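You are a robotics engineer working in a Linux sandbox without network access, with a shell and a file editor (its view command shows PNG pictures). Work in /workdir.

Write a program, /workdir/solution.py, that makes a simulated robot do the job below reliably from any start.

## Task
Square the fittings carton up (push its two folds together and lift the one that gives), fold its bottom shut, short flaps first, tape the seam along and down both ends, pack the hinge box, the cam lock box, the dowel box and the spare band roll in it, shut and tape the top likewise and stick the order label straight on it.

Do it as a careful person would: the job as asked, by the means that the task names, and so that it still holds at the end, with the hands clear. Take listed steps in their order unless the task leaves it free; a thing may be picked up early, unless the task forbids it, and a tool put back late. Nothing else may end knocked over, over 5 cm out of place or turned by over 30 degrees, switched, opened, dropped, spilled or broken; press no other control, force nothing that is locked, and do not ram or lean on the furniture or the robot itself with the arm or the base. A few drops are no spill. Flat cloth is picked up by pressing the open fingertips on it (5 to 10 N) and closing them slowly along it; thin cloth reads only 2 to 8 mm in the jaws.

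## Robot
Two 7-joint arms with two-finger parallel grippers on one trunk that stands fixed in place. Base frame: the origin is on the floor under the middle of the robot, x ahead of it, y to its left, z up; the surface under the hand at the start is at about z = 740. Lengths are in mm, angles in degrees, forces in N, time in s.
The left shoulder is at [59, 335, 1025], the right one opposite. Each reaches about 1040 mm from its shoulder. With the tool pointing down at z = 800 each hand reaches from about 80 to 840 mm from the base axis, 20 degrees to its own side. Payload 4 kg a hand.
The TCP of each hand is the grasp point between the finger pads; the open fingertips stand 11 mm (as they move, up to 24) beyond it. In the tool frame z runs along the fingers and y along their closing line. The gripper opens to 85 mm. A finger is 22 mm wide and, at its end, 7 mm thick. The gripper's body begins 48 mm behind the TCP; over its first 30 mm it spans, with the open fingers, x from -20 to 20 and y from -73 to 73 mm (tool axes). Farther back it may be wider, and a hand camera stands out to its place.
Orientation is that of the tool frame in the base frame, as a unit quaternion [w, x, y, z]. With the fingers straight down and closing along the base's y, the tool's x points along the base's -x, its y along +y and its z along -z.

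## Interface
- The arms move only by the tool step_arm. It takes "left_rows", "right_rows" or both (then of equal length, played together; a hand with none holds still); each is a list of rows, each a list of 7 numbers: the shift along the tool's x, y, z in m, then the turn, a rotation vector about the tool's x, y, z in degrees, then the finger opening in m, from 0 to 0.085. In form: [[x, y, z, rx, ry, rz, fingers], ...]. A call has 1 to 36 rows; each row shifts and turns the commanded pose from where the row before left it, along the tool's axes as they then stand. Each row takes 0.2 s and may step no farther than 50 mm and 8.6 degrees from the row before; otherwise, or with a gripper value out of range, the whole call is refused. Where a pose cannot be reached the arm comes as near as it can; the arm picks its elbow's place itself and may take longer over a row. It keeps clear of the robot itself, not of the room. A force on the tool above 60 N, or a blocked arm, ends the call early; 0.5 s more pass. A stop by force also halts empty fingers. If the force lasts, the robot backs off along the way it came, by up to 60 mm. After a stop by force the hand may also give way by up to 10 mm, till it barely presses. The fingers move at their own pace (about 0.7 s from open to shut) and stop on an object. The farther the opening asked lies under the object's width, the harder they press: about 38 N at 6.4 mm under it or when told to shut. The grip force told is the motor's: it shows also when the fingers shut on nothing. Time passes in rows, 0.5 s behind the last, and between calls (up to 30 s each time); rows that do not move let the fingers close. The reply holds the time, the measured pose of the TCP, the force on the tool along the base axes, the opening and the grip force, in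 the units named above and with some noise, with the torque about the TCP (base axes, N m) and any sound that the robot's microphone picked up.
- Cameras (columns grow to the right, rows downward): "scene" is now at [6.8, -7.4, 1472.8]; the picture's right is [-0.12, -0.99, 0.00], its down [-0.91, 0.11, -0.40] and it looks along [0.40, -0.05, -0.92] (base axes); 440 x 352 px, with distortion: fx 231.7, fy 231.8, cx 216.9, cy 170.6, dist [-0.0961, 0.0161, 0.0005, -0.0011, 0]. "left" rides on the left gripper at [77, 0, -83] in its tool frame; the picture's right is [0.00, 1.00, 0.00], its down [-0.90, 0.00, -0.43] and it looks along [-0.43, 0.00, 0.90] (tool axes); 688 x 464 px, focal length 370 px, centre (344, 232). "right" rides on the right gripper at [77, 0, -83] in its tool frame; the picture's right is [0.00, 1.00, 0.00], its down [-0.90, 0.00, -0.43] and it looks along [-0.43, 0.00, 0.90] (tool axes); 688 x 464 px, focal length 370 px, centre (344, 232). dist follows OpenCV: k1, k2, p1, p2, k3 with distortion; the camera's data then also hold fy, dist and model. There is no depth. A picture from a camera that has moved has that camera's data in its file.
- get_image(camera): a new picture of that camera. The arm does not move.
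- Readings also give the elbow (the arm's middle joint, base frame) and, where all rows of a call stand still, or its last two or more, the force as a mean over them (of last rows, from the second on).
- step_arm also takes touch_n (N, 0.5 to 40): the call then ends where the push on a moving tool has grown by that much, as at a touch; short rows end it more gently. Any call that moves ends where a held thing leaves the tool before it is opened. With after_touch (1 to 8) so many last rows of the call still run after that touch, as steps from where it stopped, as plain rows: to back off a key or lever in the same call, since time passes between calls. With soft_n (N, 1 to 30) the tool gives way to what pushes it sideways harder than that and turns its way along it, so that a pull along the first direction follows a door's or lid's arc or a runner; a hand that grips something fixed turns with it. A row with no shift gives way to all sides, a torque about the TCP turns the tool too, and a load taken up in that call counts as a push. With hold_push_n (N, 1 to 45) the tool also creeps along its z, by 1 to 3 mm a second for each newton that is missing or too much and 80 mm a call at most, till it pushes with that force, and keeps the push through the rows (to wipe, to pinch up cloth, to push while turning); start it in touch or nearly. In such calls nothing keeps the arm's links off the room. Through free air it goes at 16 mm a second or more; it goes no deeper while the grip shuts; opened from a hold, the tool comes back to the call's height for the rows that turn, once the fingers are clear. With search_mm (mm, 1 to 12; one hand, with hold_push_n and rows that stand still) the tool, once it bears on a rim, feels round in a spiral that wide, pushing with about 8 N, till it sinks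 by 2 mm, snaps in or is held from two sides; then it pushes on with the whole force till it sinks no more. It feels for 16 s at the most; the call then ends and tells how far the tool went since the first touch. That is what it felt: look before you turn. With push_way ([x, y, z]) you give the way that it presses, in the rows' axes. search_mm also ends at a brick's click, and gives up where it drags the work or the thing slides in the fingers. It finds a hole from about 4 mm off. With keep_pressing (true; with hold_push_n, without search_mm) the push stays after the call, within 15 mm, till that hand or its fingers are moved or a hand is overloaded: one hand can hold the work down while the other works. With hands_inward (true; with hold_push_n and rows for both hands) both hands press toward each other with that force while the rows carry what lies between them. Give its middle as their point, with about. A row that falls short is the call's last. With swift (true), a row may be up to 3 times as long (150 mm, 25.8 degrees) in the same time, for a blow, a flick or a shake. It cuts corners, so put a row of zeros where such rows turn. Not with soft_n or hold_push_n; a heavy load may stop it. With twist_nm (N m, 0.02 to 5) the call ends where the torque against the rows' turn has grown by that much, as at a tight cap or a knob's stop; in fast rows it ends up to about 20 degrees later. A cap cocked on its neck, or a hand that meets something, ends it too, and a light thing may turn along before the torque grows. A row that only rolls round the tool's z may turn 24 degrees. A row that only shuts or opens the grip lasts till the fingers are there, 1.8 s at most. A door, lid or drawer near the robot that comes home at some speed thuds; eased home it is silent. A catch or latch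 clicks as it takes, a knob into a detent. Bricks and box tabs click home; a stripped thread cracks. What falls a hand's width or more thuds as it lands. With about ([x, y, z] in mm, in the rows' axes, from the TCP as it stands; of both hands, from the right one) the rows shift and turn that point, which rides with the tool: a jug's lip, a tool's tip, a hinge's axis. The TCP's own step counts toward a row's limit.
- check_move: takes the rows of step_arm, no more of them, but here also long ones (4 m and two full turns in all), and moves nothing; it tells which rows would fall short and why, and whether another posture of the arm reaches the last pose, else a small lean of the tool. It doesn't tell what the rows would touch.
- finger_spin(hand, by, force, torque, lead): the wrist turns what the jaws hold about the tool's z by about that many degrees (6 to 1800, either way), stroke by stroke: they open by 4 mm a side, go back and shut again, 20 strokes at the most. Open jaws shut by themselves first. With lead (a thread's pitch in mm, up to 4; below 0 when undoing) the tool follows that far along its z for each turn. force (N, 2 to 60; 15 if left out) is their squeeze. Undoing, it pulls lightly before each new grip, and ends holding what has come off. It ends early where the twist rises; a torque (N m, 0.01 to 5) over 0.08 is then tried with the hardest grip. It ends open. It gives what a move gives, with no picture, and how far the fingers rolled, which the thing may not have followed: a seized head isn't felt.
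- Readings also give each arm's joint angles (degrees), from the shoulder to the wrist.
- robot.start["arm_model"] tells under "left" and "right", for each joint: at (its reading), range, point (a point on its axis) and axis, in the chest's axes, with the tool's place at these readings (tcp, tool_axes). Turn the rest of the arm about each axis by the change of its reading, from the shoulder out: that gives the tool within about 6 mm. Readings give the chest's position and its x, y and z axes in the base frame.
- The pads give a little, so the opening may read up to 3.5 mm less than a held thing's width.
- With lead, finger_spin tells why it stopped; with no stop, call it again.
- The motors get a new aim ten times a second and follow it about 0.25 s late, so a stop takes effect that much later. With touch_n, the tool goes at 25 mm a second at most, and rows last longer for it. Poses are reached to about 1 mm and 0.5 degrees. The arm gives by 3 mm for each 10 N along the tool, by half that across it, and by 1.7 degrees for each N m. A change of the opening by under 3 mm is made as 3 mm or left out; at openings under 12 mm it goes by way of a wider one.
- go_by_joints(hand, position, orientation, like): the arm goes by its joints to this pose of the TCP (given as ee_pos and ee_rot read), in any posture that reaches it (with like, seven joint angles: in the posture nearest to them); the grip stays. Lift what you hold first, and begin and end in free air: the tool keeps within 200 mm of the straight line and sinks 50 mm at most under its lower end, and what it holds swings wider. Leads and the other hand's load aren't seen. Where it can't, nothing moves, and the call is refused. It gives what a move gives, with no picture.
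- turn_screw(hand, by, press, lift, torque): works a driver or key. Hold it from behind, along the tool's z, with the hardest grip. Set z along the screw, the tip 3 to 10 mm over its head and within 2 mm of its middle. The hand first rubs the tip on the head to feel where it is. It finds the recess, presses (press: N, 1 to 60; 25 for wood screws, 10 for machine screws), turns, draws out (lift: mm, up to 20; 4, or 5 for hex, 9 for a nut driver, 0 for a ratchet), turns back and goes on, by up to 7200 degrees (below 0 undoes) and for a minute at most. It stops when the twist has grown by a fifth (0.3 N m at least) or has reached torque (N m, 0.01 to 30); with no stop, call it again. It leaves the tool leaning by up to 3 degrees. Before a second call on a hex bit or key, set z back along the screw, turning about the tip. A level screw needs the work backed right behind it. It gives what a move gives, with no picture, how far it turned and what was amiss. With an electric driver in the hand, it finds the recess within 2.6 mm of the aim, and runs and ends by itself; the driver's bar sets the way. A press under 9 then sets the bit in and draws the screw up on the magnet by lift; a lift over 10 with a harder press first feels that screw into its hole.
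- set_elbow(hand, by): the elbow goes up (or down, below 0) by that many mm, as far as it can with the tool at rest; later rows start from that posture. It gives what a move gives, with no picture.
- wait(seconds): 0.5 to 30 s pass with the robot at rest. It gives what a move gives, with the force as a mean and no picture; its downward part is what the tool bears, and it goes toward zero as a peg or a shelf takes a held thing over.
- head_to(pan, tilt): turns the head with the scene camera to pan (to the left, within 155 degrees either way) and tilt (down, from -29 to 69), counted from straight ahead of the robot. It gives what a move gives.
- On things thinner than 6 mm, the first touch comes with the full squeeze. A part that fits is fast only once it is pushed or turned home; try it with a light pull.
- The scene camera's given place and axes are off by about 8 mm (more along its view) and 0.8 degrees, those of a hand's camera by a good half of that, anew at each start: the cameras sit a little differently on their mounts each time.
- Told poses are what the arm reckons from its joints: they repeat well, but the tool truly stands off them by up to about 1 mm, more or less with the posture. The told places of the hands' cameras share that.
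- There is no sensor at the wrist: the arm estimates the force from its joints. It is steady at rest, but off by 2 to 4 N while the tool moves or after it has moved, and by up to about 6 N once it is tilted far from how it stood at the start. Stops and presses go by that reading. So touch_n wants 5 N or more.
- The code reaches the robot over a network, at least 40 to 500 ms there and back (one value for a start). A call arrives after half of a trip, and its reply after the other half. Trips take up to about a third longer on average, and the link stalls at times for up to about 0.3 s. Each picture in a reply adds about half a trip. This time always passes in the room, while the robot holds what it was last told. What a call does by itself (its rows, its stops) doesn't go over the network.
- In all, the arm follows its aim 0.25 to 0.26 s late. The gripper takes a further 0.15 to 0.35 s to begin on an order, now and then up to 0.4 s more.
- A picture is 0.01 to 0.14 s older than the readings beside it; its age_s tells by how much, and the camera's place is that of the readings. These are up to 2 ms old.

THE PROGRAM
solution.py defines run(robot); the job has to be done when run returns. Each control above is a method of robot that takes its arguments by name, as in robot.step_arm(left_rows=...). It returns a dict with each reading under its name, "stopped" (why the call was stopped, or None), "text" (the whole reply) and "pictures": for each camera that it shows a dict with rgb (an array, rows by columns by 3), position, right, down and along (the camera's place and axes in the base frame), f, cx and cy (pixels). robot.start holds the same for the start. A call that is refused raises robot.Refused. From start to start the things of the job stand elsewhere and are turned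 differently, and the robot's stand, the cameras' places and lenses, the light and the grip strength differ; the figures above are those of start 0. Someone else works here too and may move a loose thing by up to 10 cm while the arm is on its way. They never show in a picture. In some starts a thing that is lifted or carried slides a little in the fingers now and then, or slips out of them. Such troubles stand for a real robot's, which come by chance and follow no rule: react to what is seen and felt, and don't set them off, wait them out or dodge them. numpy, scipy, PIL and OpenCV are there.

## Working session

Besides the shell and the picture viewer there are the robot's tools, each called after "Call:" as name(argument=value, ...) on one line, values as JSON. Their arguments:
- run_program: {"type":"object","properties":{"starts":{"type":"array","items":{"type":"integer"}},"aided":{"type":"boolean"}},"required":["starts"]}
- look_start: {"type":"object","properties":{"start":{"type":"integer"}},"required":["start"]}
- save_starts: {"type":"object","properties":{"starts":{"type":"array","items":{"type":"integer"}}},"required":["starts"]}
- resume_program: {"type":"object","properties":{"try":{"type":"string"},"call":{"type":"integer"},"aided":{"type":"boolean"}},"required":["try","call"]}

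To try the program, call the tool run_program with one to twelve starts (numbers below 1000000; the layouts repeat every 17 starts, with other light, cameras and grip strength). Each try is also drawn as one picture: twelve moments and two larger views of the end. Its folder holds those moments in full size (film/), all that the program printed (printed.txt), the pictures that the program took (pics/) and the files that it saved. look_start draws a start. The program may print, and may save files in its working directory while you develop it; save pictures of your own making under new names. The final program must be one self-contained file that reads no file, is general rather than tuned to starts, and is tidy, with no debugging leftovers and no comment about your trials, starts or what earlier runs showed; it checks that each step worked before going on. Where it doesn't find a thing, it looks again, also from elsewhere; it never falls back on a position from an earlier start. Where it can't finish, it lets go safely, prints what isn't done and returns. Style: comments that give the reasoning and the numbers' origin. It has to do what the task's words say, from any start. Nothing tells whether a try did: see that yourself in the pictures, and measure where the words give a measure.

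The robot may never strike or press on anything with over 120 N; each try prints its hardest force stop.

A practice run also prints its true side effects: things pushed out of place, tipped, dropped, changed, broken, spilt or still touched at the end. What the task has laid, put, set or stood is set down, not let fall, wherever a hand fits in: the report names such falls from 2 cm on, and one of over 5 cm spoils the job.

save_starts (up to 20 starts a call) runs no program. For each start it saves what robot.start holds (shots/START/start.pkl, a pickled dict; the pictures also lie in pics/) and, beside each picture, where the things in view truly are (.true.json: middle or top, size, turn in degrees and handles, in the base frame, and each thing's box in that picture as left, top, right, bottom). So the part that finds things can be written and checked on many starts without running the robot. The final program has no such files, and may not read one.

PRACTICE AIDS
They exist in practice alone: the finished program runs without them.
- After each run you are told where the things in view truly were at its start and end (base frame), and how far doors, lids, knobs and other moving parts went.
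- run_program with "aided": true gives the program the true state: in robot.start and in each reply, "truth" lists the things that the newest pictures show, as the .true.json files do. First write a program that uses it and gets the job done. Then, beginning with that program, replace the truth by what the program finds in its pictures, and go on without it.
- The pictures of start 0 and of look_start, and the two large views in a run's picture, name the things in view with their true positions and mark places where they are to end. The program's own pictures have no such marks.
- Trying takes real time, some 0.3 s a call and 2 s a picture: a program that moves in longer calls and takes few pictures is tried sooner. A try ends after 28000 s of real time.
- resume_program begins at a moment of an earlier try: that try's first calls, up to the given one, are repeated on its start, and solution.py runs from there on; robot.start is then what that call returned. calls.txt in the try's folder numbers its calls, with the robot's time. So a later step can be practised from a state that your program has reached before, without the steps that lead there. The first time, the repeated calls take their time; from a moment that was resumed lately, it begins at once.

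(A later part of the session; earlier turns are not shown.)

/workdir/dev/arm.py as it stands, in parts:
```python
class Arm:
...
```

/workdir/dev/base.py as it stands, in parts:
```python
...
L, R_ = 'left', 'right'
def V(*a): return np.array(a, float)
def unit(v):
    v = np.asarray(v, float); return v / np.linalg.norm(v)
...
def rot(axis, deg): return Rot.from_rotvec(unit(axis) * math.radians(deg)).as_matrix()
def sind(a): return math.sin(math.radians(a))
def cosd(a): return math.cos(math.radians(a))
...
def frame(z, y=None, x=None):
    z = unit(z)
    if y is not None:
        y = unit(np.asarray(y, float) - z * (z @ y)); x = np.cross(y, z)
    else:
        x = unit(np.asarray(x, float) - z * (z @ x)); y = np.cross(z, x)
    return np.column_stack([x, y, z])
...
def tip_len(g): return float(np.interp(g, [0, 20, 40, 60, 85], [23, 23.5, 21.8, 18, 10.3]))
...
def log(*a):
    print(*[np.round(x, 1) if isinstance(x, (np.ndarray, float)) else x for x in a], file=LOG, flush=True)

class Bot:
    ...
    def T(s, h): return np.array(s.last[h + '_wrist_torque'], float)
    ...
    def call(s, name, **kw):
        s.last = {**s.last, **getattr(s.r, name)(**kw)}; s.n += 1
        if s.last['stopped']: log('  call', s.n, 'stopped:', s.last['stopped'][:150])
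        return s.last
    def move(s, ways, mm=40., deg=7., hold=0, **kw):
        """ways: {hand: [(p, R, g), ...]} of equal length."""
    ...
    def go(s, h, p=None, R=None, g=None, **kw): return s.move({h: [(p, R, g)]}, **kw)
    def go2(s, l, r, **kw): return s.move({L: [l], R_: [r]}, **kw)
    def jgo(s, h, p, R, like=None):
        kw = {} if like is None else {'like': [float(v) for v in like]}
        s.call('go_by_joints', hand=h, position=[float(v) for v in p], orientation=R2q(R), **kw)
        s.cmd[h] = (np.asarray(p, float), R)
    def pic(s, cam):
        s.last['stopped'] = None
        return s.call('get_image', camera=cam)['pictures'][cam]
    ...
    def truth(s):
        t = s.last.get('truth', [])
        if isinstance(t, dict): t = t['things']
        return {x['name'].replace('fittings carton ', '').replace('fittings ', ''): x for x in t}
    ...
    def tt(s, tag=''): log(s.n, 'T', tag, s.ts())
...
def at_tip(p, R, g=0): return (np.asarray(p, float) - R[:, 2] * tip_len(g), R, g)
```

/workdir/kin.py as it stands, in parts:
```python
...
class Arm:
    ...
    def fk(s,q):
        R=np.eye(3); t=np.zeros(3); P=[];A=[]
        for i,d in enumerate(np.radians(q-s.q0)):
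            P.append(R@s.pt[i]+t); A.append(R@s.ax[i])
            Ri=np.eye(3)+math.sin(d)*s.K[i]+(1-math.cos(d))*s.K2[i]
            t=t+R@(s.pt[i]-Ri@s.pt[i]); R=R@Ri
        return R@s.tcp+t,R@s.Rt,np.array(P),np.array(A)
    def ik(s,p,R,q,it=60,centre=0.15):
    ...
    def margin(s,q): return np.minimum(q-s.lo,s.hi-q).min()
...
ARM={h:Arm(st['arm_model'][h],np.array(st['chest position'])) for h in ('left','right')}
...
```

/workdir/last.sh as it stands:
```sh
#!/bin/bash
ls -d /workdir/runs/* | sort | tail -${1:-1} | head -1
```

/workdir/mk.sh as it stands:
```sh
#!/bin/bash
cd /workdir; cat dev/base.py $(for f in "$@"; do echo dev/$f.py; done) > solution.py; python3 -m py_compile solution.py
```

```bash
cd /workdir; nproc; cat > feas2.py <<'EOF'
import os; os.chdir('/tmp'); import sys; sys.path.insert(0,'/workdir')
os.environ['OMP_NUM_THREADS']='1'
from kin import *
exec(open('/workdir/dev/base.py').read())
from multiprocessing import Pool
A=ARM['right']
def gunpose(P,t,phi,beta):
    gx=-Z*cosd(phi)-t*sind(phi); gy=-t*cosd(phi)+Z*sind(phi); gz=np.cross(gx,gy)
    return P-183*gx+32*gy, frame(-gz*cosd(beta)+gx*sind(beta),x=gx*cosd(beta)+gz*sind(beta))
def traj(C,psi,zt,beta):
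    t=V(-cosd(psi),sind(psi),0)
    return [gunpose(V(*C,zt+h)+s*t,t,phi,beta) for s,h,phi in [(-140,-50,-5),(-126,12,0),(-40,12,10),(40,12,25),(126,12,45),(130,-50,52),(150,-60,20)]]
rng=np.random.default_rng(0)
seeds=[V(-29, 99, -100, 105, 43, 20, -103),V(0,40,-15,95,15,45,-30),V(0,60,-60,100,60,60,-30),V(-30,60,-60,100,120,-60,-150),V(-60,90,-110,100,0,60,-60),V(-60,60,-40,120,100,80,-60)]
def best(T):
    bm=(-99,None)
    for s in seeds:
        q,e=A.ik(*T[3],s,30)
        if e>2: continue
        m=A.margin(q); ok=True
        for seq in (T[4:],T[2::-1]):
            q1=q
            for p,R in seq:
                q1,e=A.ik(p,R,q1,18); m=min(m,A.margin(q1))
                el=A.fk(q1)[2][3]
                if e>2 or el[2]<880 or el[1]>-150: ok=False;break
            if not ok: break
        if ok and m>bm[0]: bm=(m,q)
        if bm[0]>12: break
    return bm
def job(a):
    beta,psi,cx,cy=a
    return int(min(best(traj((cx,cy),psi,zt,beta))[0] for zt in (844,919)))
if __name__=='__main__':
  P=Pool(4)
  for beta in (0,30,55):
    for psi in (0,30,60,90):
        r=P.map(job,[(beta,psi,cx,cy) for cx in (440,510,580,650) for cy in (-40,40,120)])
        print('beta',beta,'psi',psi,' | '.join(' '.join('%3d'%x for x in r[i:i+3]) for i in (0,3,6,9)),flush=True)
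EOF
time python3 feas2.py
```

```text
2
beta 0 psi 0 -99 -99 -99 | -99 -99   1 |   5   6  12 | -99 -99 -99
beta 0 psi 30 -99 -99 -99 | -99 -99 -99 | -99   6  19 |   4  14  25
beta 0 psi 60 -99 -99 -99 | -99 -99 -99 | -99 -99 -99 |  14 -99 -99
beta 0 psi 90 -99 -99 -99 | -99 -99 -99 | -99 -99 -99 | -99 -99 -99
beta 30 psi 0 -99 -99 -99 | -99 -99 -99 | -99 -99 -99 | -99 -99 -99
beta 30 psi 30 -99 -99 -99 | -99 -99 -99 | -99 -99 -99 |   7 -99 -99
beta 30 psi 60 -99 -99 -99 | -99 -99 -99 | -99 -99 -99 | -99 -99 -99
beta 30 psi 90 -99 -99 -99 | -99 -99 -99 | -99 -99 -99 | -99 -99 -99
beta 55 psi 0 -99 -99   0 | -99 -99 -99 | -99 -99 -99 | -99 -99 -99
beta 55 psi 30 -99 -99 -99 | -99 -99 -99 | -99 -99 -99 | -99 -99 -99
beta 55 psi 60 -99 -99 -99 | -99 -99 -99 | -99 -99 -99 | -99 -99 -99
beta 55 psi 90 -99 -99 -99 | -99 -99 -99 | -99 -99 -99 | -99 -99 -99
real	0m7.869s
user	0m14.956s
sys	0m0.090s
```

```bash
cd /workdir; cat > dev/steps.py <<'EOF'
TABLE = 740.
def yawv(a): return V(cosd(a), sind(a), 0)
class Rig(Bot):
    def __init__(s, robot):
        super().__init__(robot)
        import pickle
        st = robot.start
        s.A = {h: Arm(st['arm_model'][h], V(*st['chest position'])) for h in (L, R_)}
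        for h in (L, R_):
            if s.last[h + '_grip_force'] > 10: s.grip[h] = 0
    def ikgo(s, h, p, R, seed=None):
        q, e = s.A[h].ik(p, R, s.q(h) if seed is None else seed)
        if e > 2: log('ik', h, q.round(), e)
        s.jgo(h, p, R, q); s.st('jgo', [h], q=True)

def square(b, C, u, top=142, hold=8):
    RLf = lambda t: frame(-Z * cosd(t) + u * sind(t), y=-u)
    RR = frame(-Z * cosd(10) - u * sind(10), y=-u)
    RL = RLf(10)
    b.go2(at_tip(C - 128 * u + 100 * Z, RL), at_tip(C + 277 * u + 100 * Z, RR))
    b.go2(at_tip(C - 128 * u + 2 * Z, RL), at_tip(C + 277 * u + 8 * Z, RR), mm=20, hold=2); b.st('down')
    b.go2((b.cmd[L][0] + 28 * u,), (b.cmd[R_][0] - 28 * u,), mm=3, hold=2); b.st('sq')
    tl = b.p(L) + RL[:, 2] * 23; tr = b.p(R_) + RR[:, 2] * 23
    hub = tr - 150 * (cosd(2) * u + sind(2) * Z)
    def pose(th, sh=None):
        pre = np.interp(th, [10, 30, 50, 80], [16, 4, 2, 1]); dn = np.interp(th, [45, 80, 120, 140], [0, 5, 5, 1])
        lt = np.interp(th, [20, 85], [10, 33]); sh = np.interp(th, [30, 85], [0, 70]) * u if sh is None else sh * u
        return (at_tip(tl + sh + (pre + 7 * (cosd(10) - cosd(lt))) * u + 7 * (sind(lt) - sind(10)) * Z, RLf(lt)),
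                at_tip(hub + sh + (150 - dn) * (cosd(th) * u + sind(th) * Z) - pre * unit(u * (220 + 150 * cosd(th)) + Z * 150 * sind(th)), RR))
    b.move({h: [pose(th)[i] for th in (10, 20, 30, 45, 60, 75, 85)] for i, h in enumerate((L, R_))}, mm=8, hold=1); b.st('arc')
    b.go(L, b.cmd[L][0] - 25 * u + 30 * Z); b.go(L, b.cmd[L][0] - 120 * u + 170 * Z); b.st('leftaway')
    for th in (100, 115, 130, top):
        b.move({R_: [pose(t, 70)[1] for t in (th - 7, th)]}, mm=10, hold=2); b.st('over%d' % th, [R_])
    b.call('wait', seconds=hold)
    for th in (125, 108, 91):
        b.move({R_: [pose(t, 70)[1] for t in (th + 8, th)]}, mm=10, hold=2); b.st('back%d' % th, [R_])
    b.go(R_, b.cmd[R_][0] + 15 * Z + 3 * u, mm=5); b.go(R_, b.cmd[R_][0] + 80 * Z + 30 * u); b.st('free')
    b.pic('scene'); b.tt()
EOF
cat > dev/e1.py <<'EOF'
def run(robot):
    b = Rig(robot)
    b.call('head_to', pan=0, tilt=55)
    c = b.truth()['carton']
    square(b, V(*c['centre'][:2], TABLE), yawv(c['yaw']))
    for k, v in b.truth().items(): log(k, v.get('centre'), v.get('pivot'), v.get('now'))
EOF
./mk.sh arm steps e1
```

```text
(no output)
```

Call:
run_program(starts=[10], aided=true)

```text
start 10: the program ran to its end; ended at 45 s after 18 calls; force stops 0; side effects: none; picture: runs/016_start10/film.png
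truly, at the start (base frame, mm): fittings carton middle [565.0, 115.0, 742.0], turned -90.0 degrees; hinge box middle [520.0, 476.0, 757.0], turned -166.0 degrees; fittings carton inside top [523.0, 115.0, 818.0], turned -90.0 degrees; cam lock box middle [757.0, 216.0, 755.0], turned 80.0 degrees; dowel box middle [703.0, 437.0, 756.0], turned 179.0 degrees; spare band roll middle [425.0, 279.0, 751.0], turned -145.0 degrees; order label middle [602.0, -400.0, 815.0], turned -90.0 degrees; fittings carton back bottom flap middle [479.0, -35.0, 751.0], turned to 0.0 degrees (shut 90.0, open 0.0); fittings carton back wall middle [565.0, -35.0, 751.0], turned to 178.0 degrees (shut 90.0, open 0.0); fittings carton left bottom flap middle [483.0, 150.0, 748.0], turned to 0.0 degrees (shut 90.0, open 0.0); red tape gun middle [588.0, -245.0, 769.0], turned 0.0 degrees; fittings carton back top flap middle [651.0, -35.0, 751.0], turned to 0.0 degrees (shut 90.0, open 0.0); fittings carton left wall middle [565.0, 150.0, 748.0], turned to 2.0 degrees (shut 90.0, open 0.0); fittings carton front bottom flap middle [479.0, 115.0, 742.0], turned to 0.0 degrees (shut 90.0, open 0.0); fittings carton left top flap middle [647.0, 150.0, 748.0], turned to 0.0 degrees (shut 90.0, open 0.0); fittings carton front top flap middle [651.0, 115.0, 742.0], turned to 0.0 degrees (shut 90.0, open 0.0)
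truly, at the end (base frame, mm): fittings carton middle [569.0, 72.0, 742.0], turned -90.0 degrees; hinge box middle [520.0, 476.0, 757.0], turned -166.0 degrees; cam lock box middle [757.0, 216.0, 755.0], turned 80.0 degrees; dowel box middle [703.0, 437.0, 756.0], turned 179.0 degrees; spare band roll middle [425.0, 279.0, 751.0], turned -145.0 degrees; order label middle [602.0, -400.0, 815.0], turned -90.0 degrees; fittings carton left wall middle [569.0, 187.0, 819.0], turned to 92.3 degrees (shut 90.0, open 0.0); fittings carton right wall middle [569.0, -36.0, 819.0], turned to 92.3 degrees (shut 90.0, open 0.0); fittings carton left bottom flap middle [487.0, 188.0, 819.0], turned to -0.0 degrees (shut 90.0, open 0.0); fittings carton back wall middle [569.0, 79.0, 895.0], turned to 87.7 degrees (shut 90.0, open 0.0); fittings carton left top flap middle [652.0, 187.0, 819.0], turned to -0.0 degrees (shut 90.0, open 0.0); fittings carton right bottom flap middle [486.0, -36.0, 819.0], turned to 0.0 degrees (shut 90.0, open 0.0); fittings carton right top flap middle [651.0, -37.0, 819.0], turned to 0.0 degrees (shut 90.0, open 0.0); fittings carton back bottom flap middle [483.0, 79.0, 895.0], turned to 0.0 degrees (shut 90.0, open 0.0); fittings carton back top flap middle [655.0, 78.0, 895.0], turned to 0.0 degrees (shut 90.0, open 0.0); red tape gun middle [588.0, -245.0, 769.0], turned 0.0 degrees
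truly, parts that move: fittings carton back bottom flap turns from 90 (shut) to 0 (open) degrees: 0 at the start, 0 to 0 on the way, 0 at the end; fittings carton back wall turns from 90 (shut) to 0 (open) degrees: 178 at the start, 45 to 178 on the way, 87.7 at the end; fittings carton left bottom flap turns from 90 (shut) to 0 (open) degrees: 0 at the start, 0 to 0 on the way, -0 at the end; fittings carton back top flap turns from 90 (shut) to 0 (open) degrees: 0 at the start, 0 to 0 on the way, 0 at the end; fittings carton left wall turns from 90 (shut) to 0 (open) degrees: 2 at the start, 2 to 135 on the way, 92.3 at the end; fittings carton front bottom flap turns from 90 (shut) to 0 (open) degrees: 0 at the start, 0 to 0 on the way, 0 at the end; fittings carton left top flap turns from 90 (shut) to 0 (open) degrees: 0 at the start, 0 to 0 on the way, -0 at the end; fittings carton front top flap turns from 90 (shut) to 0 (open) degrees: 0 at the start, 0 to 0 on the way, 0 at the end
```

```bash
cd /workdir; cut -c1-170 $(./last.sh)/log.txt
```

```text
3 down l[565 248 764] e[0 1 -0] F[-1 -1 0] r[564 -166 771] e[-1 0 0] F[0 -1 1] | 565,115,742 y-90 t0 W 2.0 . 178 B 0 . 0 0 T 0 . 0 0
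4 sq l[566 234 765] e[1 15 1] F[-2 18 3] r[566 -152 771] e[1 -14 0] F[-1 -19 4] | 566,116,742 y-90 t0 W 2.0 . 178 B 0 . 0 0 T 0 . 0 0
5 arc l[566 173 764] e[-0 3 -0] F[-2 5 -3] r[568 -83 915] e[2 0 5] F[0 -2 8] | 567,41,743 y-90 t1 W 89 . 90 B 0 . 0 0 T 0 . 0 0
7 leftaway l[565 314 965] e[-0 -1 0] F[-1 1 -1] r[568 -83 915] e[2 1 5] F[1 -2 8] | 567,42,742 y-90 t0 W 88 . 91 B 0 . 0 0 T 0 . 0 0
8 over100 r[567 -44 912] e[1 1 4] F[2 -0 5] | 567,42,742 y-90 t0 W 103 . 76 B 0 . 0 0 T 0 . 0 0
9 over115 r[566 -9 898] e[0 1 1] F[1 -0 2] | 567,56,742 y-90 t0 W 114 . 66 B 0 . 0 0 T 0 . 0 0
10 over130 r[566 24 878] e[0 1 0] F[1 -1 1] | 567,59,742 y-90 t0 W 128 . 51 B 0 . 0 0 T 0 . 0 0
11 over142 r[568 47 865] e[1 1 8] F[0 -4 11] | 568,70,742 y-90 t0 W 135 . 45 B 0 . 0 0 T 0 . 0 0
13 back125 r[566 13 885] e[-0 1 0] F[1 0 0] | 569,72,742 y-90 t0 W 118 . 61 B 0 . 0 0 T 0 . 0 0
14 back108 r[566 -25 903] e[0 1 0] F[2 0 0] | 569,72,742 y-90 t0 W 101 . 78 B 0 . 0 0 T 0 . 0 0
15 back91 r[566 -68 910] e[0 1 0] F[1 1 0] | 569,72,742 y-90 t0 W 92 . 87 B 0 . 0 0 T 0 . 0 0
17 free l[566 314 965] e[-0 -1 -0] F[-1 0 -1] r[566 -101 1006] e[0 0 0] F[0 1 -0] | 569,72,742 y-90 t0 W 92 . 87 B 0 . 0 0 T 0 . 0 0
18 T  569,72,742 y-90 t0 W 92 . 87 B 0 0 0 0 T 0 . . 0
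carton [569.0, 72.0, 742.0] None None
hinge box [520.0, 476.0, 757.0] None None
inside None None None
cam lock box [757.0, 216.0, 755.0] None None
dowel box [703.0, 437.0, 756.0] None None
spare band roll [425.0, 279.0, 751.0] None None
order label [602.0, -400.0, 815.0] None None
left wall [569.0, 187.0, 819.0] [569.0, 189.0, 894.0] 92.3
left bottom flap [487.0, 188.0, 819.0] [525.0, 188.0, 819.0] -0.0
back wall [569.0, 79.0, 895.0] [569.0, -31.0, 893.0] 87.7
left top flap [652.0, 187.0, 819.0] [614.0, 187.0, 819.0] -0.0
right bottom flap [486.0, -36.0, 819.0] [524.0, -36.0, 819.0] 0.0
back bottom flap [483.0, 79.0, 895.0] [521.0, 79.0, 895.0] 0.0
back top flap [655.0, 78.0, 895.0] [617.0, 78.0, 895.0] 0.0
red tape gun [588.0, -245.0, 769.0] None None
front bottom flap [483.0, 73.0, 742.0] [521.0, 73.0, 742.0] 0.0
```

```bash
cd /workdir
cat >> dev/steps.py <<'EOF'

def hold_poses(B, n, d, half, al=30, g=85):
    out = []
    for s in (-1, 1):
        z = cosd(al) * d - s * sind(al) * n; x = s * cosd(al) * n + sind(al) * d
        out.append((B + s * half * n + 10 * x - tip_len(g) * z, frame(z, x=x), g))
    return out
SEED = {L: V(-20, 50, 20, 90, -30, 50, -100), R_: V(20, 50, -20, 90, 30, 50, -100)}
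def flip(b, B0, n0, half, B1, n1, top, t0=-48):
    """top: centre height while turning."""
    def pose(B, n, t, gap):
        d = rot(n, t) @ -Z
        return hold_poses(B, n, d, half + gap)
    # rot about n (pointing right) by +t : -Z -> n x -Z = +X for n=-Y ; start with tip pointing forward
    a = pose(B0 + 150 * Z, n0, -t0, 35)
    for i, h in enumerate((L, R_)):
        if np.linalg.norm(Rot.from_matrix(b.cmd[h][1].T @ a[i][1]).as_rotvec()) > 1.7: b.ikgo(h, *a[i][:2], SEED[h])
    b.go2(*a)
    b.go2(*pose(B0, n0, -t0, 20)); b.st('down', q=True)
    b.go2(*pose(B0, n0, -t0, -6), mm=5, hold=2); b.st('squeeze')
    ways = []
    for k, f in ((0, 0), (0, 0), (.25, .25), (.5, .5), (.75, .75), (1, 1)):
        B = B0 + (B1 - B0) * f; B[2] = top if ways else B0[2] + 20
        ways.append(pose(B, unit(n0 + (n1 - n0) * f), -t0 - 90 * k, -6))
    b.move({h: [w[i] for w in ways] for i, h in enumerate((L, R_))}, mm=15, deg=5, hold=2); b.st('turned', q=True); b.pic('scene'); b.tt()
    b.go2(*pose(B1 - Z, n1, -t0 - 90, -6), mm=8, hold=2); b.st('set')
    b.go2(*pose(B1 - Z, n1, -t0 - 90, 25), mm=8); b.st('open')
    b.go2(*pose(B1 + 150 * Z, n1, -t0 - 90, 50)); b.st('up')
    b.pic('scene'); b.tt()
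EOF
cat > dev/e1.py <<'EOF'
def run(robot):
    b = Rig(robot)
    t = b.truth(); log(list(robot.start))
    B = V(569, 76, 818.5); u = -Y
    flip(b, B, u, 113, V(540, 76, 863), u, 897, -52)
    for k, v in b.truth().items(): log(k, v.get('centre'), v.get('pivot'), v.get('now'))
EOF
./mk.sh arm steps e1
```

```text
(no output)
```

Call:
resume_program(try="016_start10", call=18, aided=true)

```text
start 10: the program ran to its end; ended at 87 s after 11 calls; force stops 0; side effects: none; picture: runs/017_start10/film.png
truly, at the start (base frame, mm): fittings carton middle [565.0, 115.0, 742.0], turned -90.0 degrees; hinge box middle [520.0, 476.0, 757.0], turned -166.0 degrees; fittings carton inside top [523.0, 115.0, 818.0], turned -90.0 degrees; cam lock box middle [757.0, 216.0, 755.0], turned 80.0 degrees; dowel box middle [703.0, 437.0, 756.0], turned 179.0 degrees; spare band roll middle [425.0, 279.0, 751.0], turned -145.0 degrees; order label middle [602.0, -400.0, 815.0], turned -90.0 degrees; fittings carton back bottom flap middle [479.0, -35.0, 751.0], turned to 0.0 degrees (shut 90.0, open 0.0); fittings carton back wall middle [565.0, -35.0, 751.0], turned to 178.0 degrees (shut 90.0, open 0.0); fittings carton left bottom flap middle [483.0, 150.0, 748.0], turned to 0.0 degrees (shut 90.0, open 0.0); red tape gun middle [588.0, -245.0, 769.0], turned 0.0 degrees; fittings carton back top flap middle [651.0, -35.0, 751.0], turned to 0.0 degrees (shut 90.0, open 0.0); fittings carton left wall middle [565.0, 150.0, 748.0], turned to 2.0 degrees (shut 90.0, open 0.0); fittings carton front bottom flap middle [479.0, 115.0, 742.0], turned to 0.0 degrees (shut 90.0, open 0.0); fittings carton left top flap middle [647.0, 150.0, 748.0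], turned to 0.0 degrees (shut 90.0, open 0.0); fittings carton front top flap middle [651.0, 115.0, 742.0], turned to 0.0 degrees (shut 90.0, open 0.0)
truly, at the end (base frame, mm): fittings carton middle [463.0, 76.0, 864.0], turned -90.0 degrees; hinge box middle [520.0, 476.0, 757.0], turned -166.0 degrees; fittings carton inside top [539.0, 77.0, 906.0], turned -90.0 degrees; cam lock box middle [757.0, 216.0, 755.0], turned 80.0 degrees; dowel box middle [703.0, 437.0, 756.0], turned 179.0 degrees; spare band roll middle [425.0, 279.0, 751.0], turned -145.0 degrees; order label middle [602.0, -400.0, 815.0], turned -90.0 degrees; fittings carton left bottom flap middle [539.0, 188.0, 946.0], turned to -0.0 degrees (shut 90.0, open 0.0); fittings carton right bottom flap middle [540.0, -36.0, 946.0], turned to 0.0 degrees (shut 90.0, open 0.0); fittings carton left wall middle [539.0, 188.0, 864.0], turned to 89.5 degrees (shut 90.0, open 0.0); fittings carton right wall middle [540.0, -36.0, 864.0], turned to 89.5 degrees (shut 90.0, open 0.0); fittings carton back bottom flap middle [616.0, 76.0, 950.0], turned to 0.0 degrees (shut 90.0, open 0.0); fittings carton front bottom flap middle [463.0, 76.0, 950.0], turned to 0.0 degrees (shut 90.0, open 0.0); fittings carton left top flap middle [539.0, 188.0, 782.0], turned to -0.0 degrees (shut 90.0, open 0.0); fittings carton right top flap middle [540.0, -36.0, 782.0], turned to 0.0 degrees (shut 90.0, open 0.0); fittings carton back wall middle [616.0, 76.0, 864.0], turned to 90.5 degrees (shut 90.0, open 0.0)
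truly, parts that move: fittings carton back bottom flap turns from 90 (shut) to 0 (open) degrees: 0 at the start, 0 to 0 on the way, 0 at the end; fittings carton back wall turns from 90 (shut) to 0 (open) degrees: 178 at the start, 45 to 178 on the way, 90.5 at the end; fittings carton left bottom flap turns from 90 (shut) to 0 (open) degrees: 0 at the start, 0 to 0 on the way, -0 at the end; fittings carton back top flap turns from 90 (shut) to 0 (open) degrees: 0 at the start, 0 to 1.7 on the way, 0.6 at the end; fittings carton left wall turns from 90 (shut) to 0 (open) degrees: 2 at the start, 2 to 135 on the way, 89.5 at the end; fittings carton front bottom flap turns from 90 (shut) to 0 (open) degrees: 0 at the start, 0 to 0 on the way, 0 at the end; fittings carton left top flap turns from 90 (shut) to 0 (open) degrees: 0 at the start, 0 to 0 on the way, -0 at the end; fittings carton front top flap turns from 90 (shut) to 0 (open) degrees: 0 at the start, 0 to 0.9 on the way, 0.9 at the end
```

```bash
cd /workdir; cut -c1-220 $(./last.sh)/log.txt; cat $(./last.sh)/printed.txt | tail
```

```text
['stopped', 'text', 'time_s', 'left_ee_pos', 'left_ee_rot', 'left_wrist_force', 'left_wrist_torque', 'left_opening', 'left_grip_force', 'left_joint angles', 'left_elbow', 'right_ee_pos', 'right_ee_rot', 'right_wrist_forc
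1 jgo l[566 238 971] e[-0 -0 0] F[-0 3 -3] q[-62 52 -80 129 -40 -18 -18] | 569,72,742 y-90 t0 W 92 . 87 B 0 0 0 0 T 0 . . 0
2 jgo r[566 -86 971] e[-0 0 -0] F[-0 -1 -1] q[-10 27 -35 129 7 -27 -97] | 569,72,742 y-90 t0 W 92 . 87 B 0 0 0 0 T 0 . . 0
4 down l[565 222 821] e[-1 -0 -0] F[-1 -1 -2] q[-53 82 -69 133 -17 -40 -16] r[566 -71 820] e[-0 0 -1] F[2 -1 -0] q[1 53 -25 131 6 -55 -87] | 569,72,742 y-90 t0 W 92 . 87 B 0 0 0 0 T 0 . . 0
5 squeeze l[568 204 820] e[2 7 -0] F[-1 11 -1] r[568 -52 820] e[2 -8 -0] F[0 -13 2] | 571,75,742 y-90 t0 W 90 . 89 B 0 0 0 0 T 0 . 0 0
6 turned l[543 205 898] e[1 8 -2] F[-1 15 1] q[-3 59 -1 55 -28 103 -96] r[545 -52 898] e[2 -7 -2] F[1 -12 -0] q[1 65 -30 49 -14 93 -118] | 465,76,896 y-89 t91 W 89 . 90 B 0 0 0 0 T 0 . 0 0
7 T  464,76,896 y-89 t91 W 89 . 90 B 0 0 0 0 T 0 . 0 0
8 set l[543 204 867] e[1 7 2] F[0 14 7] r[545 -52 865] e[2 -8 0] F[0 -13 4] | 465,76,864 y-89 t90 W 89 . 90 B 0 0 0 0 T 0 . 0 1
9 open l[543 228 865] e[0 -0 -0] F[0 -1 0] r[543 -76 866] e[0 0 0] F[1 1 -0] | 463,76,864 y-90 t90 W 89 . 90 B 0 0 0 0 T 0 . 0 0
10 up l[543 252 1016] e[1 -1 0] F[-2 1 0] r[543 -100 1016] e[0 0 0] F[0 1 -0] | 463,76,864 y-90 t90 W 89 . 90 B 0 0 0 0 T 0 . . 0
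11 T  463,76,864 y-90 t90 W 89 . 90 B 0 0 0 0 T 0 . . 0
carton [463.0, 76.0, 864.0] None None
hinge box [520.0, 476.0, 757.0] None None
inside None None None
cam lock box [757.0, 216.0, 755.0] None None
dowel box [703.0, 437.0, 756.0] None None
spare band roll [425.0, 279.0, 751.0] None None
order label [602.0, -400.0, 815.0] None None
left bottom flap [539.0, 188.0, 946.0] [539.0, 188.0, 908.0] -0.0
right bottom flap [540.0, -36.0, 946.0] [540.0, -36.0, 908.0] 0.0
left wall [539.0, 188.0, 864.0] [614.0, 186.0, 864.0] 89.5
back bottom flap [616.0, 76.0, 950.0] [616.0, 76.0, 912.0] 0.0
front bottom flap [463.0, 76.0, 950.0] [463.0, 76.0, 912.0] 0.0
left top flap [539.0, 188.0, 782.0] [539.0, 188.0, 820.0] -0.0
back wall [616.0, 76.0, 864.0] [615.0, -34.0, 864.0] 90.5
red tape gun [588.0, -245.0, 769.0] None None
back top flap [616.0, 76.0, 778.0] [616.0, 76.0, 816.0] 0.6
```

View /workdir/runs/017_start10/film.png

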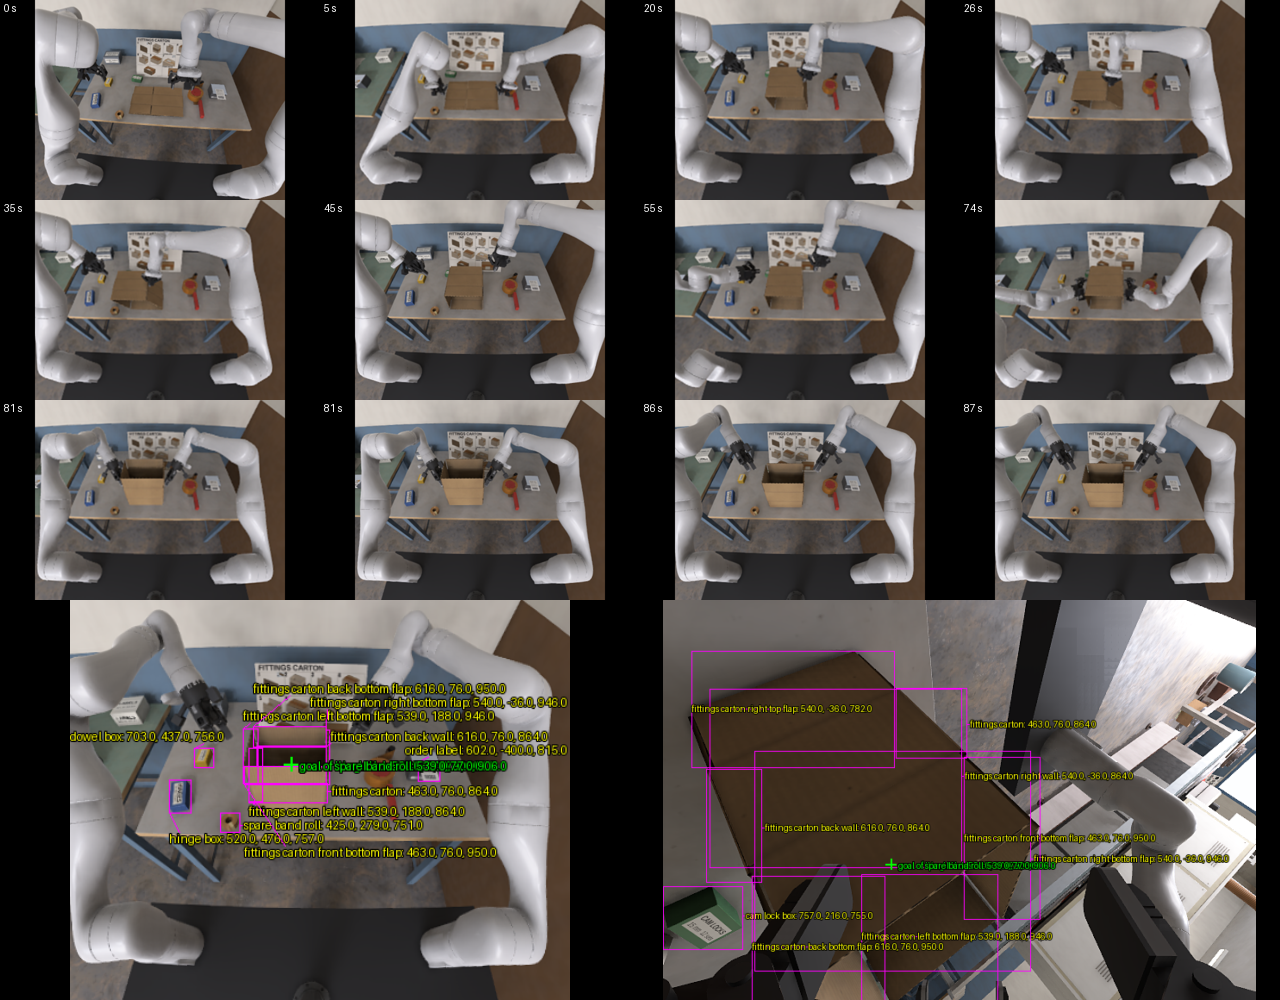

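```bash
cd /workdir; cat >> dev/steps.py <<'EOF'

def flap_pose(H, inw, ang, R, r=55, gap=0):
    """Shut fingertips touching the outer face of a flap hinged at H, folded by ang toward inw."""
    along = cosd(ang) * Z + sind(ang) * inw; nrm = sind(ang) * Z - cosd(ang) * inw
    reach = 10.5 * abs(R[:, 0] @ nrm) + 6.5 * abs(R[:, 1] @ nrm)
    return at_tip(H + r * along + (2.5 + reach + gap) * nrm, R)
def short_flaps(b, B, u, top=133, hold=8):
    Hs = {L: (B + 44.5 * Z - 111.5 * u, u), R_: (B + 44.5 * Z + 111.5 * u, -u)}
    Rs = {h: frame(-Z * cosd(15) + Hs[h][1] * sind(15), x=-Hs[h][1]) for h in Hs}
    P = lambda h, a, gap=0: flap_pose(*Hs[h], a, Rs[h], gap=gap)
    b.go2(*[(P(h, 0, 30)[0] + 60 * Z, Rs[h], 0) for h in Hs]); b.go2(*[P(h, 0, 15) for h in Hs]); b.st('ready', q=True)
    for seq in ((0, 15, 30), (45, 60, 75, 90), (105, 120), (top,)):
        b.move({h: [P(h, a) for a in seq] for h in Hs}, mm=8, hold=2); b.st('fold%d' % seq[-1])
    b.call('wait', seconds=hold)
    for a in (115, 100, 85, 70):
        b.go2(*[P(h, a) for h in Hs], mm=8, hold=2); b.st('back%d' % a)
    b.go2(*[(b.cmd[h][0] + 120 * Z - 60 * Hs[h][1],) for h in Hs]); b.pic('scene'); b.tt()
EOF
cat > dev/e1.py <<'EOF'
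def run(robot):
    b = Rig(robot)
    B = V(539.5, 76, 864); u = -Y
    short_flaps(b, B, u)
    b.call('wait', seconds=20); b.pic('scene'); b.tt()
EOF
./mk.sh arm steps e1
```

```text
(no output)
```

Call:
resume_program(try="017_start10", call=29, aided=true)

```text
start 10: the program ran to its end; ended at 137 s after 15 calls; force stops 0; side effects: none; picture: runs/018_start10/film.png
truly, at the start (base frame, mm): fittings carton middle [565.0, 115.0, 742.0], turned -90.0 degrees; hinge box middle [520.0, 476.0, 757.0], turned -166.0 degrees; fittings carton inside top [523.0, 115.0, 818.0], turned -90.0 degrees; cam lock box middle [757.0, 216.0, 755.0], turned 80.0 degrees; dowel box middle [703.0, 437.0, 756.0], turned 179.0 degrees; spare band roll middle [425.0, 279.0, 751.0], turned -145.0 degrees; order label middle [602.0, -400.0, 815.0], turned -90.0 degrees; fittings carton back bottom flap middle [479.0, -35.0, 751.0], turned to 0.0 degrees (shut 90.0, open 0.0); fittings carton back wall middle [565.0, -35.0, 751.0], turned to 178.0 degrees (shut 90.0, open 0.0); fittings carton left bottom flap middle [483.0, 150.0, 748.0], turned to 0.0 degrees (shut 90.0, open 0.0); red tape gun middle [588.0, -245.0, 769.0], turned 0.0 degrees; fittings carton back top flap middle [651.0, -35.0, 751.0], turned to 0.0 degrees (shut 90.0, open 0.0); fittings carton left wall middle [565.0, 150.0, 748.0], turned to 2.0 degrees (shut 90.0, open 0.0); fittings carton front bottom flap middle [479.0, 115.0, 742.0], turned to 0.0 degrees (shut 90.0, open 0.0); fittings carton left top flap middle [647.0, 150.0, 748.0], turned to 0.0 degrees (shut 90.0, open 0.0); fittings carton front top flap middle [651.0, 115.0, 742.0], turned to 0.0 degrees (shut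 90.0, open 0.0)
truly, at the end (base frame, mm): fittings carton middle [464.0, 72.0, 864.0], turned -89.0 degrees; hinge box middle [520.0, 476.0, 757.0], turned -166.0 degrees; fittings carton inside top [541.0, 73.0, 906.0], turned -89.0 degrees; cam lock box middle [757.0, 216.0, 755.0], turned 80.0 degrees; dowel box middle [703.0, 437.0, 756.0], turned 179.0 degrees; spare band roll middle [425.0, 279.0, 751.0], turned -145.0 degrees; order label middle [602.0, -400.0, 815.0], turned -90.0 degrees; fittings carton right bottom flap middle [542.0, -4.0, 917.0], turned to 76.2 degrees (shut 90.0, open 0.0); fittings carton left bottom flap middle [540.0, 145.0, 915.0], turned to 79.6 degrees (shut 90.0, open 0.0); fittings carton back bottom flap middle [618.0, 70.0, 950.0], turned to 0.0 degrees (shut 90.0, open 0.0); fittings carton front bottom flap middle [464.0, 72.0, 950.0], turned to 0.0 degrees (shut 90.0, open 0.0); fittings carton right wall middle [542.0, -41.0, 864.0], turned to 88.8 degrees (shut 90.0, open 0.0); fittings carton left wall middle [540.0, 183.0, 864.0], turned to 88.8 degrees (shut 90.0, open 0.0); fittings carton back wall middle [618.0, 70.0, 864.0], turned to 91.2 degrees (shut 90.0, open 0.0); fittings carton right top flap middle [542.0, -41.0, 782.0], turned to 0.0 degrees (shut 90.0, open 0.0); fittings carton left top flap middle [540.0, 183.0, 782.0], turned to -0.0 degrees (shut 90.0, open 0.0)
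truly, parts that move: fittings carton back bottom flap turns from 90 (shut) to 0 (open) degrees: 0 at the start, 0 to 0 on the way, 0 at the end; fittings carton back wall turns from 90 (shut) to 0 (open) degrees: 178 at the start, 87.7 to 178 on the way, 91.2 at the end; fittings carton left bottom flap turns from 90 (shut) to 0 (open) degrees: 0 at the start, 0 to 132.8 on the way, 79.6 at the end; fittings carton back top flap turns from 90 (shut) to 0 (open) degrees: 0 at the start, -0.1 to 0.4 on the way, -0.1 at the end; fittings carton left wall turns from 90 (shut) to 0 (open) degrees: 2 at the start, 2 to 92.3 on the way, 88.8 at the end; fittings carton front bottom flap turns from 90 (shut) to 0 (open) degrees: 0 at the start, 0 to 0 on the way, 0 at the end; fittings carton left top flap turns from 90 (shut) to 0 (open) degrees: 0 at the start, 0 to 0 on the way, -0 at the end; fittings carton front top flap turns from 90 (shut) to 0 (open) degrees: 0 at the start, 0 to 0 on the way, 0 at the end
```

```bash
cd /workdir; cut -c1-220 $(./last.sh)/log.txt; cat $(./last.sh)/printed.txt | tail
```

```text
2 ready l[540 220 985] e[0 -1 -1] F[-2 -1 -1] q[-3 27 -9 85 -12 67 -91] r[540 -69 985] e[0 0 -1] F[1 1 0] q[4 34 -29 77 3 65 -119] | 463,77,864 y-89 t90 W 89 89 90 B 0 0 0 0 T 0 0 . .
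3 fold30 l[540 177 983] e[0 2 -0] F[-1 2 1] r[540 -26 983] e[1 -3 -1] F[1 -4 0] | 464,73,865 y-89 t90 W 88 88 91 B 25 31 0 0 T 0 0 . .
4 fold90 l[540 138 938] e[0 -1 2] F[0 2 4] r[540 14 937] e[0 0 1] F[2 -1 3] | 464,71,864 y-90 t90 W 89 89 91 B 85 87 0 0 T 0 0 . .
5 fold120 l[540 138 914] e[0 -3 2] F[-1 -2 3] r[539 13 914] e[-0 2 2] F[0 1 4] | 464,71,864 y-90 t90 W 89 89 91 B 118 113 0 0 T 0 0 . .
6 fold133 l[540 143 904] e[0 -3 2] F[-1 -2 3] r[539 7 902] e[-0 0 1] F[1 2 2] | 464,71,864 y-90 t90 W 89 89 91 B 132 127 0 0 T 0 0 . .
8 back115 l[539 139 916] e[-0 -1 0] F[-3 -2 1] r[540 12 916] e[0 -1 0] F[1 0 1] | 464,71,864 y-89 t90 W 88 88 91 B 115 111 0 0 T 0 0 . .
9 back100 l[540 138 928] e[1 -0 1] F[-2 0 3] r[539 14 928] e[-0 -0 0] F[0 0 1] | 464,72,864 y-90 t90 W 88 88 91 B 99 97 0 0 T 0 0 . .
10 back85 l[540 138 940] e[0 -1 0] F[-2 1 2] r[540 14 940] e[0 1 0] F[1 -1 0] | 464,72,864 y-89 t90 W 88 88 91 B 83 84 0 0 T 0 0 . .
11 back70 l[540 141 953] e[0 -2 0] F[-4 -1 1] r[539 9 952] e[-0 0 -1] F[1 -0 -1] | 464,72,864 y-89 t90 W 88 88 91 B 79 76 0 0 T 0 0 . .
13 T  464,72,864 y-89 t90 W 88 88 91 B 79 76 0 0 T 0 0 . .
15 T  464,72,864 y-89 t90 W 88 88 91 B 79 76 0 0 T 0 0 . .
```

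```bash
cd /workdir; cat >> dev/steps.py <<'EOF'

def drag(b, B0, yaw0, B1, yaw1):
    def pose(f, dz=0):
        u = yawv(yaw0 + f * (yaw1 - yaw0)); w = np.cross(Z, u)
        return B0 + f * (B1 - B0) - 76.5 * w + (82 + dz) * Z, frame(-Z, x=u)
    b.go(R_, *pose(0, 90), g=40); b.go(R_, *pose(0), mm=20); b.go(R_, g=0, hold=2); b.st('pinch', [R_])
    b.move({R_: [pose(f) for f in np.linspace(0, 1, 6)[1:]]}, mm=10, deg=4, hold=2); b.st('dragged', [R_], q=True)
    b.go(R_, g=40, hold=2); b.go(R_, *pose(1, 90)); b.pic('scene'); b.tt()
def long_flaps(b, B, u, top=100, hold=15):
    w = np.cross(Z, u)
    Hs = {L: (B + 48 * Z + 76.5 * w, -w), R_: (B + 48 * Z - 76.5 * w, w)}
    Rs = {h: frame(-Z * cosd(25) + Hs[h][1] * sind(25), x=-Hs[h][1]) for h in Hs}
    P = lambda h, a, gap=0: flap_pose(*Hs[h], a, Rs[h], r=45, gap=gap)
    b.go2(*[(P(h, 0, 50)[0] + 90 * Z, Rs[h], 0) for h in Hs]); b.go2(*[P(h, 0, 15) for h in Hs]); b.st('ready', q=True)
    for seq in ((0, 15, 30), (45, 60), (75,), (90,), (top,)):
        b.move({h: [P(h, a) for a in seq] for h in Hs}, mm=8, hold=2); b.st('fold%d' % seq[-1])
    b.call('wait', seconds=hold)
    for a in (75, 55, 35):
        b.go2(*[P(h, a) for h in Hs], mm=8, hold=2); b.st('back%d' % a)
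    b.go2(*[(b.cmd[h][0] + 100 * Z - 60 * Hs[h][1],) for h in Hs]); b.pic('scene'); b.tt()
EOF
cat > dev/e1.py <<'EOF'
def run(robot):
    b = Rig(robot)
    B = V(541, 71, 864); B1 = V(590, 100, 864)
    b.go(L, b.cmd[L][0] + V(0, 100, 30))
    drag(b, B, -89, B1, -20)
    long_flaps(b, B1, yawv(-20), 105)
    for k, v in b.truth().items(): log(k, v.get('centre'), v.get('pivot'), v.get('now'))
EOF
./mk.sh arm steps e1
```

```text
(no output)
```

Call:
resume_program(try="018_start10", call=42, aided=true)

```text
start 10: the program ran to its end; ended at 175 s after 21 calls; force stops 0; side effects: none; picture: runs/019_start10/film.png
truly, at the start (base frame, mm): fittings carton middle [565.0, 115.0, 742.0], turned -90.0 degrees; hinge box middle [520.0, 476.0, 757.0], turned -166.0 degrees; fittings carton inside top [523.0, 115.0, 818.0], turned -90.0 degrees; cam lock box middle [757.0, 216.0, 755.0], turned 80.0 degrees; dowel box middle [703.0, 437.0, 756.0], turned 179.0 degrees; spare band roll middle [425.0, 279.0, 751.0], turned -145.0 degrees; order label middle [602.0, -400.0, 815.0], turned -90.0 degrees; fittings carton back bottom flap middle [479.0, -35.0, 751.0], turned to 0.0 degrees (shut 90.0, open 0.0); fittings carton back wall middle [565.0, -35.0, 751.0], turned to 178.0 degrees (shut 90.0, open 0.0); fittings carton left bottom flap middle [483.0, 150.0, 748.0], turned to 0.0 degrees (shut 90.0, open 0.0); red tape gun middle [588.0, -245.0, 769.0], turned 0.0 degrees; fittings carton back top flap middle [651.0, -35.0, 751.0], turned to 0.0 degrees (shut 90.0, open 0.0); fittings carton left wall middle [565.0, 150.0, 748.0], turned to 2.0 degrees (shut 90.0, open 0.0); fittings carton front bottom flap middle [479.0,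 115.0, 742.0], turned to 0.0 degrees (shut 90.0, open 0.0); fittings carton left top flap middle [647.0, 150.0, 748.0], turned to 0.0 degrees (shut 90.0, open 0.0); fittings carton front top flap middle [651.0, 115.0, 742.0], turned to 0.0 degrees (shut 90.0, open 0.0)
truly, at the end (base frame, mm): fittings carton middle [565.0, 49.0, 864.0], turned -23.0 degrees; hinge box middle [520.0, 476.0, 757.0], turned -166.0 degrees; fittings carton inside top [595.0, 119.0, 906.0], turned -23.0 degrees; dowel box middle [703.0, 437.0, 756.0], turned 179.0 degrees; spare band roll middle [425.0, 279.0, 751.0], turned -145.0 degrees; order label middle [602.0, -400.0, 815.0], turned -90.0 degrees; fittings carton back bottom flap middle [630.0, 187.0, 950.0], turned to 1.4 degrees (shut 90.0, open 0.0); fittings carton front bottom flap middle [565.0, 49.0, 950.0], turned to 1.1 degrees (shut 90.0, open 0.0); fittings carton back wall middle [630.0, 187.0, 864.0], turned to 92.1 degrees (shut 90.0, open 0.0); fittings carton left bottom flap middle [529.0, 146.0, 915.0], turned to 79.5 degrees (shut 90.0, open 0.0); fittings carton right bottom flap middle [667.0, 90.0, 918.0], turned to 75.6 degrees (shut 90.0, open 0.0); fittings carton left wall middle [495.0, 162.0, 864.0], turned to 87.9 degrees (shut 90.0, open 0.0); fittings carton right wall middle [700.0, 74.0, 864.0], turned to 87.9 degrees (shut 90.0, open 0.0); fittings carton back top flap middle [629.0, 185.0, 778.0], turned to 3.3 degrees (shut 90.0, open 0.0); fittings carton front top flap middle [565.0, 49.0, 778.0], turned to 0.5 degrees (shut 90.0, open 0.0); fittings carton left top flap middle [495.0, 162.0, 782.0], turned to 0.0 degrees (shut 90.0, open 0.0)
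truly, parts that move: fittings carton back bottom flap turns from 90 (shut) to 0 (open) degrees: 0 at the start, 0 to 11.5 on the way, 1.4 at the end; fittings carton back wall turns from 90 (shut) to 0 (open) degrees: 178 at the start, 90.3 to 178 on the way, 92.1 at the end; fittings carton left bottom flap turns from 90 (shut) to 0 (open) degrees: 0 at the start, 0 to 132.8 on the way, 79.5 at the end; fittings carton back top flap turns from 90 (shut) to 0 (open) degrees: 0 at the start, 0 to 3.6 on the way, 3.3 at the end; fittings carton left wall turns from 90 (shut) to 0 (open) degrees: 2 at the start, 2 to 89.6 on the way, 87.9 at the end; fittings carton front bottom flap turns from 90 (shut) to 0 (open) degrees: 0 at the start, -0.2 to 13.8 on the way, 1.1 at the end; fittings carton left top flap turns from 90 (shut) to 0 (open) degrees: 0 at the start, 0 to 0 on the way, 0 at the end; fittings carton front top flap turns from 90 (shut) to 0 (open) degrees: 0 at the start, -1.8 to 0.8 on the way, 0.5 at the end
```

```bash
cd /workdir; cut -c1-220 $(./last.sh)/log.txt | grep -v 'None None'; cat $(./last.sh)/printed.txt | tail; tail -1 $(./last.sh)/calls.txt
```

```text
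4 pinch r[464 69 945] e[-0 -1 -1] F[1 1 -0] | 465,72,864 y-89 t90 W 88 88 91 B 79 76 0 0 T . 0 0 .
5 dragged r[564 28 945] e[-0 -0 -1] F[1 1 0] q[22 52 -37 52 28 84 -70] | 562,29,864 y-20 t90 W 87 87 92 B 79 76 0 0 T 0 . 0 .
8 T  562,29,864 y-20 t90 W 87 87 92 B 79 76 0 0 T 0 . 0 .
10 ready l[628 206 978] e[-0 -0 -0] F[-2 -1 0] q[-5 47 -13 54 -15 87 -72] r[551 -6 977] e[0 0 -0] F[1 1 0] q[6 33 -30 85 -0 47 -139] | 562,29,864 y-20 t90 W 87 87 92 B 79 76 0 0 T . . 0 0
11 fold30 l[621 185 977] e[6 18 1] F[7 22 1] r[565 20 976] e[-1 -14 0] F[-9 -23 7] | 566,30,864 y-21 t90 W 89 89 90 B 79 76 13 11 T . . 0 1
  call 12 stopped: stopped in row 6 (left hand): the arm was blocked; the commanded pose is now the measured one
12 fold60 l[628 204 971] e[0 0 0] F[1 4 2] r[574 35 974] e[0 0 0] F[-1 -5 3] | 576,47,864 y-21 t90 W 89 89 90 B 79 76 13 9 T . . -1 3
  call 13 stopped: stopped in row 10 (left hand): the arm was blocked; the commanded pose is now the measured one
13 fold75 l[629 221 954] e[0 0 0] F[-1 5 1] r[578 42 969] e[0 0 0] F[-0 -5 1] | 582,58,864 y-20 t90 W 88 88 91 B 79 76 8 5 T . . -1 2
  call 14 stopped: stopped in row 11 (left hand): the arm was blocked; the commanded pose is now the measured one
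14 fold90 l[630 221 952] e[0 0 0] F[-1 6 1] r[581 40 965] e[0 0 0] F[-2 -5 1] | 585,58,864 y-19 t89 W 88 88 91 B 79 76 8 5 T . . -1 1
  call 15 stopped: stopped in row 11 (left hand): the arm was blocked; the commanded pose is now the measured one
15 fold105 l[631 223 943] e[0 0 0] F[1 4 1] r[584 38 957] e[0 0 0] F[2 -4 -0] | 590,59,864 y-18 t88 W 88 88 91 B 80 76 7 2 T . . 0 2
  call 17 stopped: stopped in row 10 (left hand): the arm was blocked; the commanded pose is now the measured one
17 back75 l[624 222 936] e[0 0 0] F[1 5 -0] r[584 36 956] e[0 0 0] F[1 -3 0] | 589,54,864 y-15 t90 W 88 88 91 B 80 76 6 2 T . . -1 3
  call 18 stopped: stopped in row 11 (left hand): the arm was blocked; the commanded pose is now the measured one
18 back55 l[622 218 943] e[0 0 0] F[0 2 1] r[576 32 958] e[0 0 0] F[1 -3 -1] | 580,54,865 y-18 t88 W 88 88 91 B 80 76 5 2 T . . 0 3
  call 19 stopped: stopped in row 11 (left hand): the arm was blocked; the commanded pose is now the measured one
19 back35 l[624 208 963] e[0 0 0] F[-1 4 -1] r[568 22 969] e[0 0 0] F[0 -3 -0] | 574,49,876 y-21 t84 W 88 88 91 B 80 76 5 2 T . . 0 3
21 T  565,49,864 y-23 t90 W 87 87 92 B 79 75 1 1 T . . 0 3
back bottom flap [630.0, 187.0, 950.0] [630.0, 187.0, 912.0] 1.4
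front bottom flap [565.0, 49.0, 950.0] [565.0, 49.0, 912.0] 1.1
back wall [630.0, 187.0, 864.0] [731.0, 142.0, 864.0] 92.1
left bottom flap [529.0, 146.0, 915.0] [495.0, 162.0, 908.0] 79.5
right bottom flap [667.0, 90.0, 918.0] [700.0, 74.0, 908.0] 75.6
left wall [495.0, 162.0, 864.0] [529.0, 229.0, 864.0] 87.9
right wall [700.0, 74.0, 864.0] [666.0, 7.0, 864.0] 87.9
back top flap [629.0, 185.0, 778.0] [630.0, 187.0, 816.0] 3.3
front top flap [565.0, 49.0, 778.0] [565.0, 49.0, 816.0] 0.5
63 174.7 s get_image
```

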